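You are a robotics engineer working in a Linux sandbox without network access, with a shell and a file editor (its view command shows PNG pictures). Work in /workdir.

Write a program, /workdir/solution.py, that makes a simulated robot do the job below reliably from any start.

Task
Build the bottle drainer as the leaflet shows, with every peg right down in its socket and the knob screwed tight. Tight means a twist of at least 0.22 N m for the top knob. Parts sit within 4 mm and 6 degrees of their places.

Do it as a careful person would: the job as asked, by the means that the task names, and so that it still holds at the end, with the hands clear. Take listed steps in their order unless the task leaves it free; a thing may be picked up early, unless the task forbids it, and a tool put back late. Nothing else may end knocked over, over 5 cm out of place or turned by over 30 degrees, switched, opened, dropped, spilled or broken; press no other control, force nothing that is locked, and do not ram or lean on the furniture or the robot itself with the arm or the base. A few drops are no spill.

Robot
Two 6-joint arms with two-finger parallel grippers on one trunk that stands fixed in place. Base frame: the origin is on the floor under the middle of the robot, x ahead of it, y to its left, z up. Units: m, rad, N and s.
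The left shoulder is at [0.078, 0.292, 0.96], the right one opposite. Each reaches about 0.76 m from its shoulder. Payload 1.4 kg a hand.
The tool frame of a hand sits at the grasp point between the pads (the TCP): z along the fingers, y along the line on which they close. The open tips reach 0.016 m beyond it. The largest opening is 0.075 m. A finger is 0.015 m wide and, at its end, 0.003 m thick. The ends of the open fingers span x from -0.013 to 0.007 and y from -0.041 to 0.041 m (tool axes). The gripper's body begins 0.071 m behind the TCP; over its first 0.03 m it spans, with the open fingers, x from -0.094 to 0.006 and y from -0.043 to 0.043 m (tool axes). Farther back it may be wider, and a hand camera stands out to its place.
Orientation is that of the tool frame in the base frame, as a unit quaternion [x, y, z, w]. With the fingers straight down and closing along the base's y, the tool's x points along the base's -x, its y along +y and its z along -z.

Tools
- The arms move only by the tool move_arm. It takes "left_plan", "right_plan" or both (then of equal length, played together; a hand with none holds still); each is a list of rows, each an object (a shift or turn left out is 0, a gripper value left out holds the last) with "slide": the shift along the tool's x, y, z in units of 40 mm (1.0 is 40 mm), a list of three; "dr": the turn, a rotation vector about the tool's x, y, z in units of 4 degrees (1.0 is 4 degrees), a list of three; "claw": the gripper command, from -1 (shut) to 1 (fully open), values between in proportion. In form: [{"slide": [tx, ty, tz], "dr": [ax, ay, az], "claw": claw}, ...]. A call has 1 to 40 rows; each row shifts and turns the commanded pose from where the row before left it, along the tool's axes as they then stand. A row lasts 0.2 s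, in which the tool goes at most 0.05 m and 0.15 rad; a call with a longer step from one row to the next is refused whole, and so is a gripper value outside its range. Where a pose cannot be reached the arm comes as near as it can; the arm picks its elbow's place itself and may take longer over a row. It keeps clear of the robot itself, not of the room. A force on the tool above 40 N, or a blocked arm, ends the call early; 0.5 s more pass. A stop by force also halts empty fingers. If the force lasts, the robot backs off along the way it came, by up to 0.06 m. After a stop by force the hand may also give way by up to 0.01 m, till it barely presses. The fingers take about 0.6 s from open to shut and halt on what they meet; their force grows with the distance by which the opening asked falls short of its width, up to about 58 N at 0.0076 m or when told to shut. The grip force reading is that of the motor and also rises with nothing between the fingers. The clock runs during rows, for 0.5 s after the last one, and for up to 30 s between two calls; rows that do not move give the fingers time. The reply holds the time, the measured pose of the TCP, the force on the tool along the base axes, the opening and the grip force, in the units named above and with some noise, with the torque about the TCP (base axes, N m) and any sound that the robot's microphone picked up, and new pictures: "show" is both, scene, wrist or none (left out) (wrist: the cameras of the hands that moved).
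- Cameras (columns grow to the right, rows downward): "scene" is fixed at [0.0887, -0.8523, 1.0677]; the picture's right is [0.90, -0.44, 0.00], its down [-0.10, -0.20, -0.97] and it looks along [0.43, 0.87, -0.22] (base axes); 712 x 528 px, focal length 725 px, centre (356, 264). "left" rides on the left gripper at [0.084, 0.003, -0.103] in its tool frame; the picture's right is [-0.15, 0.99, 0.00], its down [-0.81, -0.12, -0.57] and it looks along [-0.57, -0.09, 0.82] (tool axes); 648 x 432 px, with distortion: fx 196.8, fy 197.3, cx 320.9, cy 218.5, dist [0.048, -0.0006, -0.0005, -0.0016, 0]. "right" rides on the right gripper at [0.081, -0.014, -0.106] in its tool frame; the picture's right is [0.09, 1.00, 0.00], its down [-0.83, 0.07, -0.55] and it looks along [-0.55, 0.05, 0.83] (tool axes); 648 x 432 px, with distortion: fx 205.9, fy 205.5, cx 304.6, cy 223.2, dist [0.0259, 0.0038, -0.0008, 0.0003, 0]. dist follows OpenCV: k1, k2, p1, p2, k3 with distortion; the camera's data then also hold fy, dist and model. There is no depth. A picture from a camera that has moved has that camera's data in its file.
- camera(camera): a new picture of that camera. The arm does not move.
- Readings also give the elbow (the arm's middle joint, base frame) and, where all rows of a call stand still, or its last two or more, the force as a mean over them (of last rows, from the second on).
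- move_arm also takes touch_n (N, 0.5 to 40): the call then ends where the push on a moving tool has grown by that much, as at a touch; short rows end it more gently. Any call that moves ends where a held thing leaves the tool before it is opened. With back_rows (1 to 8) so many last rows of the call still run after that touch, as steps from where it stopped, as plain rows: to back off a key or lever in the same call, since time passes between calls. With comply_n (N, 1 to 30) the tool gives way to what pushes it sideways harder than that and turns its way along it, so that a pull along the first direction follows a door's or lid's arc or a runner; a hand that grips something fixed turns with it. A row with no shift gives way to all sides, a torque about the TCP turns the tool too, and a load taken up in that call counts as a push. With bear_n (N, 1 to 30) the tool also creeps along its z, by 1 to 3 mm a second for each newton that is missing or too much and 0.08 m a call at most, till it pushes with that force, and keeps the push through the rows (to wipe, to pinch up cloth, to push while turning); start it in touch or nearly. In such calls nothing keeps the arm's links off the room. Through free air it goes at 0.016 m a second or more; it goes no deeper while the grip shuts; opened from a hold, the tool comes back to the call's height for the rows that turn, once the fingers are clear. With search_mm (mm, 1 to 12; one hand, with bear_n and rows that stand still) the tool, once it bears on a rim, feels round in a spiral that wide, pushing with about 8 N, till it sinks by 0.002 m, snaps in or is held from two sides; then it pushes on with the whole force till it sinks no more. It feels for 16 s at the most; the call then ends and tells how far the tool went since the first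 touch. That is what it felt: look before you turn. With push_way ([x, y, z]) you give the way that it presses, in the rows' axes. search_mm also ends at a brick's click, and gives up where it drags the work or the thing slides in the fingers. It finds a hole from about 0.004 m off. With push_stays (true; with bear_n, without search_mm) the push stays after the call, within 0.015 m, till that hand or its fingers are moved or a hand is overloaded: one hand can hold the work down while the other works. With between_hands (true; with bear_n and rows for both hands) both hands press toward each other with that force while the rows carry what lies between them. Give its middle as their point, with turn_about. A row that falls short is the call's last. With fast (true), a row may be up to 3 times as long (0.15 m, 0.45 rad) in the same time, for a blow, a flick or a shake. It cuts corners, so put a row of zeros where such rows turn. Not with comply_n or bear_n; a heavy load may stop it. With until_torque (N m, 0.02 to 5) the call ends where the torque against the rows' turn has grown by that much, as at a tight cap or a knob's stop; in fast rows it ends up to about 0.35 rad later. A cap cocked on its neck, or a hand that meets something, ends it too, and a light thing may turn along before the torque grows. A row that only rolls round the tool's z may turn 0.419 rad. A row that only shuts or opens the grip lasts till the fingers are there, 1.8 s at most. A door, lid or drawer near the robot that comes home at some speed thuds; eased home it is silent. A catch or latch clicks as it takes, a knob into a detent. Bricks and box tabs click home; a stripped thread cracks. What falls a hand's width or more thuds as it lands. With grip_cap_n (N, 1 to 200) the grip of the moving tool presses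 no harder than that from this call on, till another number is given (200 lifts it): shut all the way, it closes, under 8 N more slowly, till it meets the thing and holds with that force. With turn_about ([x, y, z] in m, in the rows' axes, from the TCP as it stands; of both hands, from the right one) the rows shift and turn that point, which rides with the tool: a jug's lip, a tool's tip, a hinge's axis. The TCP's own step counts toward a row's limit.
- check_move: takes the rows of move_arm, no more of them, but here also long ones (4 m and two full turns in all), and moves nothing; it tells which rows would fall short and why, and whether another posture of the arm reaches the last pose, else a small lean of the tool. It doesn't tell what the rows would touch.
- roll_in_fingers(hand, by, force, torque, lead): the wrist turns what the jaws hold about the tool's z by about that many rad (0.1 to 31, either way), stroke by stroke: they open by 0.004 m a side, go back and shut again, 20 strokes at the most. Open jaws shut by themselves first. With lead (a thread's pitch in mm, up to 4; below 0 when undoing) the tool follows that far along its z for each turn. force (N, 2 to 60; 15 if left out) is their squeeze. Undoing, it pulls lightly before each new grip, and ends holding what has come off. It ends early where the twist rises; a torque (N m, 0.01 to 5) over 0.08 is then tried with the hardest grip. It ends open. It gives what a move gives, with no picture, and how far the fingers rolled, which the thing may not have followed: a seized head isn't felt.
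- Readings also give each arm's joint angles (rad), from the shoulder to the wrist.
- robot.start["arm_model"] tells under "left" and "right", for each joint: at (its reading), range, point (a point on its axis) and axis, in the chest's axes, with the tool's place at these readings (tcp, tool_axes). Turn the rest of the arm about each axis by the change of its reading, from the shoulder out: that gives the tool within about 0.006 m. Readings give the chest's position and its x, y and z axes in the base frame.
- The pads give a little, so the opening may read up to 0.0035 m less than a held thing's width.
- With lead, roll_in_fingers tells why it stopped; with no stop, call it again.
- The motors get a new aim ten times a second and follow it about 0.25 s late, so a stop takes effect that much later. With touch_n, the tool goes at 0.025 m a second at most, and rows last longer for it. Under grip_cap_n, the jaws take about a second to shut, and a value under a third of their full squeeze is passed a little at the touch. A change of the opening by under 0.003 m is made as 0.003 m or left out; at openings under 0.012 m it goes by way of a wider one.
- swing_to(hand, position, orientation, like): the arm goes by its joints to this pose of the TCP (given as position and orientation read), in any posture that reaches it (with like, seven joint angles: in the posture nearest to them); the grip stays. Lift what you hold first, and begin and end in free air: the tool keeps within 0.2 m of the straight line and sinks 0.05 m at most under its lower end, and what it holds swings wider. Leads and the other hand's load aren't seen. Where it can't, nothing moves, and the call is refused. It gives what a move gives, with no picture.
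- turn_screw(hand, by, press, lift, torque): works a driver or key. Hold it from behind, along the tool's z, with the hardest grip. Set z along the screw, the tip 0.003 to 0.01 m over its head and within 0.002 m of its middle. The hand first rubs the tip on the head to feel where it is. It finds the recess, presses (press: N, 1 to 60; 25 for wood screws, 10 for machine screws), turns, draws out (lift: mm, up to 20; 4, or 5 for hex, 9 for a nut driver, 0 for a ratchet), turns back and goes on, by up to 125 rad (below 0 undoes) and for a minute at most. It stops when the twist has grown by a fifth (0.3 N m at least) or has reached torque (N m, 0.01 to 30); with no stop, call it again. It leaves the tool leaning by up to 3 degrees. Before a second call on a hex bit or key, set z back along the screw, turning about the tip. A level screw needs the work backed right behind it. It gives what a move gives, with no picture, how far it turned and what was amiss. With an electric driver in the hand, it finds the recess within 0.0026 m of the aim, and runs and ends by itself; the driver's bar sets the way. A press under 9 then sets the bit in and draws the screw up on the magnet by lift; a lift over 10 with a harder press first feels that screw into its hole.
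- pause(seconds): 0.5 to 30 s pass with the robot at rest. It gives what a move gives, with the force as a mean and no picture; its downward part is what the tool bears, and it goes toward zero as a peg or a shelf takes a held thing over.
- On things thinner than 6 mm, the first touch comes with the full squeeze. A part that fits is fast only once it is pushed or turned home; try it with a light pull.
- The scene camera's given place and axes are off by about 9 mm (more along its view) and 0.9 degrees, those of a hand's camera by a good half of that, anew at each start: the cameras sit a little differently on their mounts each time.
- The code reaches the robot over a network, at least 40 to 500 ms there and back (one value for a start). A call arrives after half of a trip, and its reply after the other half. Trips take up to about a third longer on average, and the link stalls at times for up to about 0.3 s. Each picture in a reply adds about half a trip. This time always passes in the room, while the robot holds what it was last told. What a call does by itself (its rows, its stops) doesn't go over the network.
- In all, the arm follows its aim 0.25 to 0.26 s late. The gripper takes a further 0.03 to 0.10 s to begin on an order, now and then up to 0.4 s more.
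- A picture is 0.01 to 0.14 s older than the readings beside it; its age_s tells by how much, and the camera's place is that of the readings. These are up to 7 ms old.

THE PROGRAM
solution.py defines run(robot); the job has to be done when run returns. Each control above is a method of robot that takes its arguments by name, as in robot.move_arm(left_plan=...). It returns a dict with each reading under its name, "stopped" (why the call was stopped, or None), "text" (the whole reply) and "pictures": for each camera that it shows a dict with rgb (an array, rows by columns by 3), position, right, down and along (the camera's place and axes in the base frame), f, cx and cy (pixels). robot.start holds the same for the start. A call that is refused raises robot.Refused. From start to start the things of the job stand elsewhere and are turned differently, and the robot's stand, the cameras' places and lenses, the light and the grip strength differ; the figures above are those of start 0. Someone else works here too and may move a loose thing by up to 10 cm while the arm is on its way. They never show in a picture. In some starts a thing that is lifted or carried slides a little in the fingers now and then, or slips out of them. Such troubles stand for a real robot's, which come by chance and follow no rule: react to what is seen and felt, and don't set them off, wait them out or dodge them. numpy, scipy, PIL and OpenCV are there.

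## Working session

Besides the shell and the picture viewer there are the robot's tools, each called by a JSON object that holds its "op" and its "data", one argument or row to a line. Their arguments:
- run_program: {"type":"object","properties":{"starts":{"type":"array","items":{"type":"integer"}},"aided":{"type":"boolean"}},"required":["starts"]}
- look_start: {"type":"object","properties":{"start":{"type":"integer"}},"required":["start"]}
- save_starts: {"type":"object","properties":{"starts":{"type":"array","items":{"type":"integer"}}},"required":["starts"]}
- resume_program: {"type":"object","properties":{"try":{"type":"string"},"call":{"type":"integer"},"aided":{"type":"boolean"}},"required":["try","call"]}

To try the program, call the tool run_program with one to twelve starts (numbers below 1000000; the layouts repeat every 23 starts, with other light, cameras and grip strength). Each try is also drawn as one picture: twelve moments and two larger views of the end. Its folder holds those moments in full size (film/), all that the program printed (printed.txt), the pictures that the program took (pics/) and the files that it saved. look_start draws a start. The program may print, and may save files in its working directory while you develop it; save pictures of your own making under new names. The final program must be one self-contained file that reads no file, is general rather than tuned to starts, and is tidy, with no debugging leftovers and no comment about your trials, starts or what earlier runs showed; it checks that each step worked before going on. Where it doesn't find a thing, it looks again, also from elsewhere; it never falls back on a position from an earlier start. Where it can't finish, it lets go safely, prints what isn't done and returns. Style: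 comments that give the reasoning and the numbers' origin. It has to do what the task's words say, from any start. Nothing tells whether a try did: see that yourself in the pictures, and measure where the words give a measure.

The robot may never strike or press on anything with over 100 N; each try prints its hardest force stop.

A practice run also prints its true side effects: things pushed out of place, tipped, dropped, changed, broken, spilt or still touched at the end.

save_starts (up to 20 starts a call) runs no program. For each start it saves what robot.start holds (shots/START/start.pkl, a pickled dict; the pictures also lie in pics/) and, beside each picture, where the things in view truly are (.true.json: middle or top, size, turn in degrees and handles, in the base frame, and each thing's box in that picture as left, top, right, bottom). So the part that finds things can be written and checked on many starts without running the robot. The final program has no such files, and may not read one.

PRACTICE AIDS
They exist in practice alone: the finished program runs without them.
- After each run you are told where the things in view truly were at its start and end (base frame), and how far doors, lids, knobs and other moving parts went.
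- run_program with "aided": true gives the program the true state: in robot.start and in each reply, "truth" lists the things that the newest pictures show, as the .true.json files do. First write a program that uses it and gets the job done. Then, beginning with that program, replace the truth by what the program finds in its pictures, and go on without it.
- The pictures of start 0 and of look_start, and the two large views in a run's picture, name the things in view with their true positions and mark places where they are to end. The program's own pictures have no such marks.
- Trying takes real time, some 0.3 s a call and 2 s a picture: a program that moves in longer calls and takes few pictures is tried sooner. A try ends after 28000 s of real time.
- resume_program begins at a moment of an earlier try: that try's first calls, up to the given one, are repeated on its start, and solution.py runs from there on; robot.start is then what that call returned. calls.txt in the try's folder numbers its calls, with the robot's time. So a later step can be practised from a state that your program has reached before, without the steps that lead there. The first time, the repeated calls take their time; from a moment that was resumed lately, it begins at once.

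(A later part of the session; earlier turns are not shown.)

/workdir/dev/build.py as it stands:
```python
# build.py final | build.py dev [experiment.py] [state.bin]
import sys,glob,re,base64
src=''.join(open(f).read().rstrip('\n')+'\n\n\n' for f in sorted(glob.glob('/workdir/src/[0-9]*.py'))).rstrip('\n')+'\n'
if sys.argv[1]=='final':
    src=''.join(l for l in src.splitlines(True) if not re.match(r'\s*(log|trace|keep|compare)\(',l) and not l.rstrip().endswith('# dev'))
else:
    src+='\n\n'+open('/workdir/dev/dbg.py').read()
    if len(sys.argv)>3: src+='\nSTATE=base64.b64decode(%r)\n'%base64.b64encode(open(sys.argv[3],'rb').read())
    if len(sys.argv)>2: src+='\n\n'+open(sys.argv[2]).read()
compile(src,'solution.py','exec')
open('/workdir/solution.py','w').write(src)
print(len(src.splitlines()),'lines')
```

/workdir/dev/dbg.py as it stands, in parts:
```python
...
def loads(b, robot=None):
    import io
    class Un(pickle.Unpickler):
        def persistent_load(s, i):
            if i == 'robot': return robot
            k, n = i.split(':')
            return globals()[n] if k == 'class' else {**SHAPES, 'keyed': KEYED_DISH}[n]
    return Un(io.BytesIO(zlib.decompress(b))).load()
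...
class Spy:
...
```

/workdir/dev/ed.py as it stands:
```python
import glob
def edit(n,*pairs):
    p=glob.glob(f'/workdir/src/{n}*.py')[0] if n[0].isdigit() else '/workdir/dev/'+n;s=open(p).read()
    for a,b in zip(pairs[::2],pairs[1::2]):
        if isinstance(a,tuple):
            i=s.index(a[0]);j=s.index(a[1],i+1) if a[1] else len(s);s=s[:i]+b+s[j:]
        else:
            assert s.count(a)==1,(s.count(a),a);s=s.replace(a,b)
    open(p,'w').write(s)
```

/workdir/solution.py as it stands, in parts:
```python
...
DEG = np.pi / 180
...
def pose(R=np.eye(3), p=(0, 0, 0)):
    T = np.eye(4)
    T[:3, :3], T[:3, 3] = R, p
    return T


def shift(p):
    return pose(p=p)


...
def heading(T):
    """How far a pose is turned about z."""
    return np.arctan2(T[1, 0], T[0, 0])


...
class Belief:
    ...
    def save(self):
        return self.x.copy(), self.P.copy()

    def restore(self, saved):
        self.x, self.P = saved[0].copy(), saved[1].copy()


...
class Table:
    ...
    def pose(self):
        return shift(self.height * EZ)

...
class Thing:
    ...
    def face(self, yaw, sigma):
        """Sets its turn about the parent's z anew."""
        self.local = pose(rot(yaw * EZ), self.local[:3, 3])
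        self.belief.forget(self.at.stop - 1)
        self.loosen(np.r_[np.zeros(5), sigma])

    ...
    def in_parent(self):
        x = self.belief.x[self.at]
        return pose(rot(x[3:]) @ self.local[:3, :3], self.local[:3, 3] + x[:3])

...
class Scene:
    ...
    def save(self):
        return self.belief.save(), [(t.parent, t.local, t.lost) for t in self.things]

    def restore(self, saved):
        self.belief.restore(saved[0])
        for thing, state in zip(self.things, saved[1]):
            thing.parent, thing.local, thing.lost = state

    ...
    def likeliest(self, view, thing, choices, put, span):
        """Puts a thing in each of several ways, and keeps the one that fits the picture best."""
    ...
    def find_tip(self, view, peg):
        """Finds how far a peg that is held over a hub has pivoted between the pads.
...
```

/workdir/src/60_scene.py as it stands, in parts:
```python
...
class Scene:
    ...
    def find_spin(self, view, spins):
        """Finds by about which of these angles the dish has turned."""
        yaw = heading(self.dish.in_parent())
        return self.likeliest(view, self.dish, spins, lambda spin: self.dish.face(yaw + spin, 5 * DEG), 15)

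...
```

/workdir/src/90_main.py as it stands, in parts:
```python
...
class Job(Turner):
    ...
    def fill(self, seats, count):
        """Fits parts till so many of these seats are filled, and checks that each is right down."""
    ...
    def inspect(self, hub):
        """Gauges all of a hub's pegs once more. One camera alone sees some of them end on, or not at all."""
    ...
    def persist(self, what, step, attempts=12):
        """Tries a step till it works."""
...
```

```bash
cd /workdir/dev; cat > e43.py <<'E'
from ed import edit
edit('60',('    def find_spin(','    def find_tip('),'''    def find_spin(self, view, spins):
        """Finds by about which of these angles the dish has turned.

        The angles compare fairly only from the right place, so a first round serves to find that.
        """
        dish, before = self.dish, self.save()
        yaw, place = heading(dish.in_parent()), dish.pose()[:3, 3]
        for _ in range(2):
            self.restore(before)
            dish.local = shift((place - dish.pose()[:3, 3]) * [1, 1, 0]) @ dish.local
            fit = self.likeliest(view, dish, spins, lambda spin: dish.face(yaw + spin, 5 * DEG), 15)
            place = dish.pose()[:3, 3]
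        return fit

''')
E
python e43.py; cat x11.py; cd ..; python dev/build.py final; python dev/lint.py; awk 'length>120' solution.py | wc -l; wc -l solution.py; cp solution.py dev/final_v2.py; ls runs/037_start47/*.bin | head -30; grep -nE "TROUBLE|^done" runs/037_start47/dbg.txt | cut -c1-170
```

```text
def run(robot):
    global askew
    c=loads(STATE,Spy(robot));S=c.scene
    hub=S.red if S.red.parent is S.dish else S.green
    real=askew
    if hub is S.green: c.persist('peg',lambda:c.fill(c.sockets[hub],6));c.persist('insp',lambda:c.inspect(hub))
    for off in (0,7,-7,7,-7):
        if off:
            askew=lambda h:real(h)-off*DEG
            try: c.pinch(hub)
            except Trouble as e: log(0,'trouble',e);c.recover()
            askew=real
        log(1,'FORCED',off)
        c.persist('centre',lambda:c.centre(hub))
2604 lines
unused def run
undefined []
0
2604 solution.py
runs/037_start47/s_000_c0.bin
runs/037_start47/s_004_c4.bin
runs/037_start47/s_026_c26.bin
runs/037_start47/s_028_c28.bin
runs/037_start47/s_037_c37.bin
runs/037_start47/s_063_c63.bin
runs/037_start47/s_093_c93.bin
runs/037_start47/s_123_c123.bin
runs/037_start47/s_151_c151.bin
runs/037_start47/s_181_c181.bin
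runs/037_start47/s_211_c211.bin
runs/037_start47/s_277_c277.bin
runs/037_start47/s_288_c288.bin
runs/037_start47/s_298_c298.bin
runs/037_start47/s_308_c308.bin
runs/037_start47/s_320_c320.bin
runs/037_start47/s_332_c332.bin
runs/037_start47/s_342_c342.bin
runs/037_start47/s_352_c352.bin
runs/037_start47/s_362_c362.bin
runs/037_start47/s_372_c372.bin
runs/037_start47/s_382_c382.bin
runs/037_start47/s_392_c392.bin
1:done raise the hands 7.2
1236:done look over the table 58.2
1244:done find the post 92.8
1268:TROUBLE fit the green hub the right arm stopped short (stopped in row 6 (right hand): the held thing left the tool; the commanded pose is now the measured one) P 4 c
1339:done fit the green hub 174.1
1411:done fit peg 1 in the green hub 237.9
1481:done fit peg 2 in the green hub 300.7
1549:done fit peg 3 in the green hub 358.7
1616:done fit peg 4 in the green hub 419.8
1687:done fit peg 5 in the green hub 491.4
1853:TROUBLE fit peg 6 in the green hub the peg is not in its seat P 54 c 277 settle<fill<persist
1870:TROUBLE fit peg 6 in the green hub the peg is not where it was P 59 c 288 confirm<grasp<take<fetch<fill<persist
1886:TROUBLE fit peg 6 in the green hub the peg is not where it was P 64 c 298 confirm<grasp<take<fetch<fill<persist
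1906:TROUBLE fit peg 6 in the green hub the peg is not where it was P 69 c 308 confirm<grasp<take<fetch<fill<persist
1926:TROUBLE fit peg 6 in the green hub the peg is not where it was P 75 c 320 confirm<grasp<take<fetch<fill<persist
1949:TROUBLE fit peg 6 in the green hub the peg is not where it was P 81 c 332 confirm<grasp<take<fetch<fill<persist
1965:TROUBLE fit peg 6 in the green hub the peg is not where it was P 86 c 342 confirm<grasp<take<fetch<fill<persist
1981:TROUBLE fit peg 6 in the green hub the peg is not where it was P 91 c 352 confirm<grasp<take<fetch<fill<persist
1997:TROUBLE fit peg 6 in the green hub the peg is not where it was P 96 c 362 confirm<grasp<take<fetch<fill<persist
2013:TROUBLE fit peg 6 in the green hub the peg is not where it was P 101 c 372 confirm<grasp<take<fetch<fill<persist
2033:TROUBLE fit peg 6 in the green hub the peg is not where it was P 106 c 382 confirm<grasp<take<fetch<fill<persist
2049:TROUBLE fit peg 6 in the green hub the peg is not where it was P 111 c 392 confirm<grasp<take<fetch<fill<persist
2050:done put down what is held 1019.0
2052:done clear the hands away 1025.9
```

```bash
cd /workdir; cat dev/build.py; cat > dev/x12.py <<'E'
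def run(robot):
    c=loads(STATE,Spy(robot));S=c.scene
    hub=S.green
    c.persist('peg',lambda:c.fill(c.sockets[hub],6));c.persist('insp',lambda:c.inspect(hub));c.persist('peg',lambda:c.fill(c.sockets[hub],6))
    c.persist('clear',c.clear_away)
E
python dev/build.py dev dev/x12.py runs/037_start47/s_277_c277.bin
```

```text
# build.py final | build.py dev [experiment.py] [state.bin]
import sys,glob,re,base64
src=''.join(open(f).read().rstrip('\n')+'\n\n\n' for f in sorted(glob.glob('/workdir/src/[0-9]*.py'))).rstrip('\n')+'\n'
if sys.argv[1]=='final':
    src=''.join(l for l in src.splitlines(True) if not re.match(r'\s*(log|trace|keep|compare)\(',l) and not l.rstrip().endswith('# dev'))
else:
    src+='\n\n'+open('/workdir/dev/dbg.py').read()
    if len(sys.argv)>3: src+='\nSTATE=base64.b64decode(%r)\n'%base64.b64encode(open(sys.argv[3],'rb').read())
    if len(sys.argv)>2: src+='\n\n'+open(sys.argv[2]).read()
compile(src,'solution.py','exec')
open('/workdir/solution.py','w').write(src)
print(len(src.splitlines()),'lines')
2742 lines
```

{"op": "resume_program", "data": {
  "try": "037_start47",
  "call": 277,
  "aided": true
}}

```text
start 47: the program ran to its end; ended at 1208 s after 189 calls; force stops 0; side effects: none; picture: runs/038_start47/film.png
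truly, at the start (base frame, m): drip dish middle [0.518, -0.08, 0.823], turned -175.0 degrees; green hub middle [0.738, -0.171, 0.747], turned 77.0 degrees; red hub middle [0.708, 0.171, 0.747], turned 151.0 degrees; drainer peg middle [0.5, 0.217, 0.783], turned 154.0 degrees; drainer peg middle [0.551, 0.21, 0.783], turned -76.0 degrees; drainer peg middle [0.493, 0.172, 0.783], turned 173.0 degrees; drainer peg middle [0.544, 0.164, 0.783], turned 94.0 degrees; drainer peg middle [0.486, 0.126, 0.783], turned -8.0 degrees; drainer peg middle [0.537, 0.118, 0.783], turned 92.0 degrees; drainer peg middle [0.505, -0.33, 0.783], turned 147.0 degrees; drainer peg middle [0.491, -0.374, 0.783], turned 162.0 degrees; drainer peg middle [0.54, -0.39, 0.783], turned -81.0 degrees; drainer peg middle [0.477, -0.419, 0.783], turned 17.0 degrees; drainer peg middle [0.526, -0.434, 0.783], turned -61.0 degrees; wooden spacer middle [0.695, 0.285, 0.747], turned -108.0 degrees; top knob middle [0.6, -0.415, 0.736], turned -110.0 degrees
truly, at the end (base frame, m): drip dish middle [0.509, -0.079, 0.823], turned 87.0 degrees; green hub middle [0.509, -0.079, 0.778], turned -39.0 degrees; red hub middle [0.708, 0.171, 0.747], turned 151.0 degrees; drainer peg middle [0.557, -0.117, 0.809], turned 35.0 degrees; drainer peg middle [0.55, 0.21, 0.783], turned -76.0 degrees; drainer peg middle [0.492, 0.172, 0.783], turned 173.0 degrees; drainer peg middle [0.543, 0.164, 0.783], turned 94.0 degrees; drainer peg middle [0.453, -0.1, 0.809], turned -157.0 degrees; drainer peg middle [0.537, 0.118, 0.783], turned 92.0 degrees; drainer peg middle [0.566, -0.057, 0.809], turned 112.0 degrees; drainer peg middle [0.553, -0.346, 0.783], turned -144.0 degrees; drainer peg middle [0.463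, -0.041, 0.809], turned 63.0 degrees; drainer peg middle [0.475, -0.419, 0.783], turned -98.0 degrees; drainer peg middle [0.519, -0.019, 0.809], turned -45.0 degrees; drainer peg middle [0.499, -0.139, 0.809], turned 84.0 degrees; wooden spacer middle [0.695, 0.285, 0.747], turned -108.0 degrees
Trying to peg: the peg is not where it was.
Trying to peg: the peg is not where it was.
Trying to peg: the peg is not where it was.
Trying to peg: the peg may have slid in the fingers.
Trying to peg: the peg did not go in.
Trying to peg: the peg did not go in.
Trying to peg: the peg did not go in.
Trying to peg: the peg couldn't be fitted as it sat in the fingers.
```

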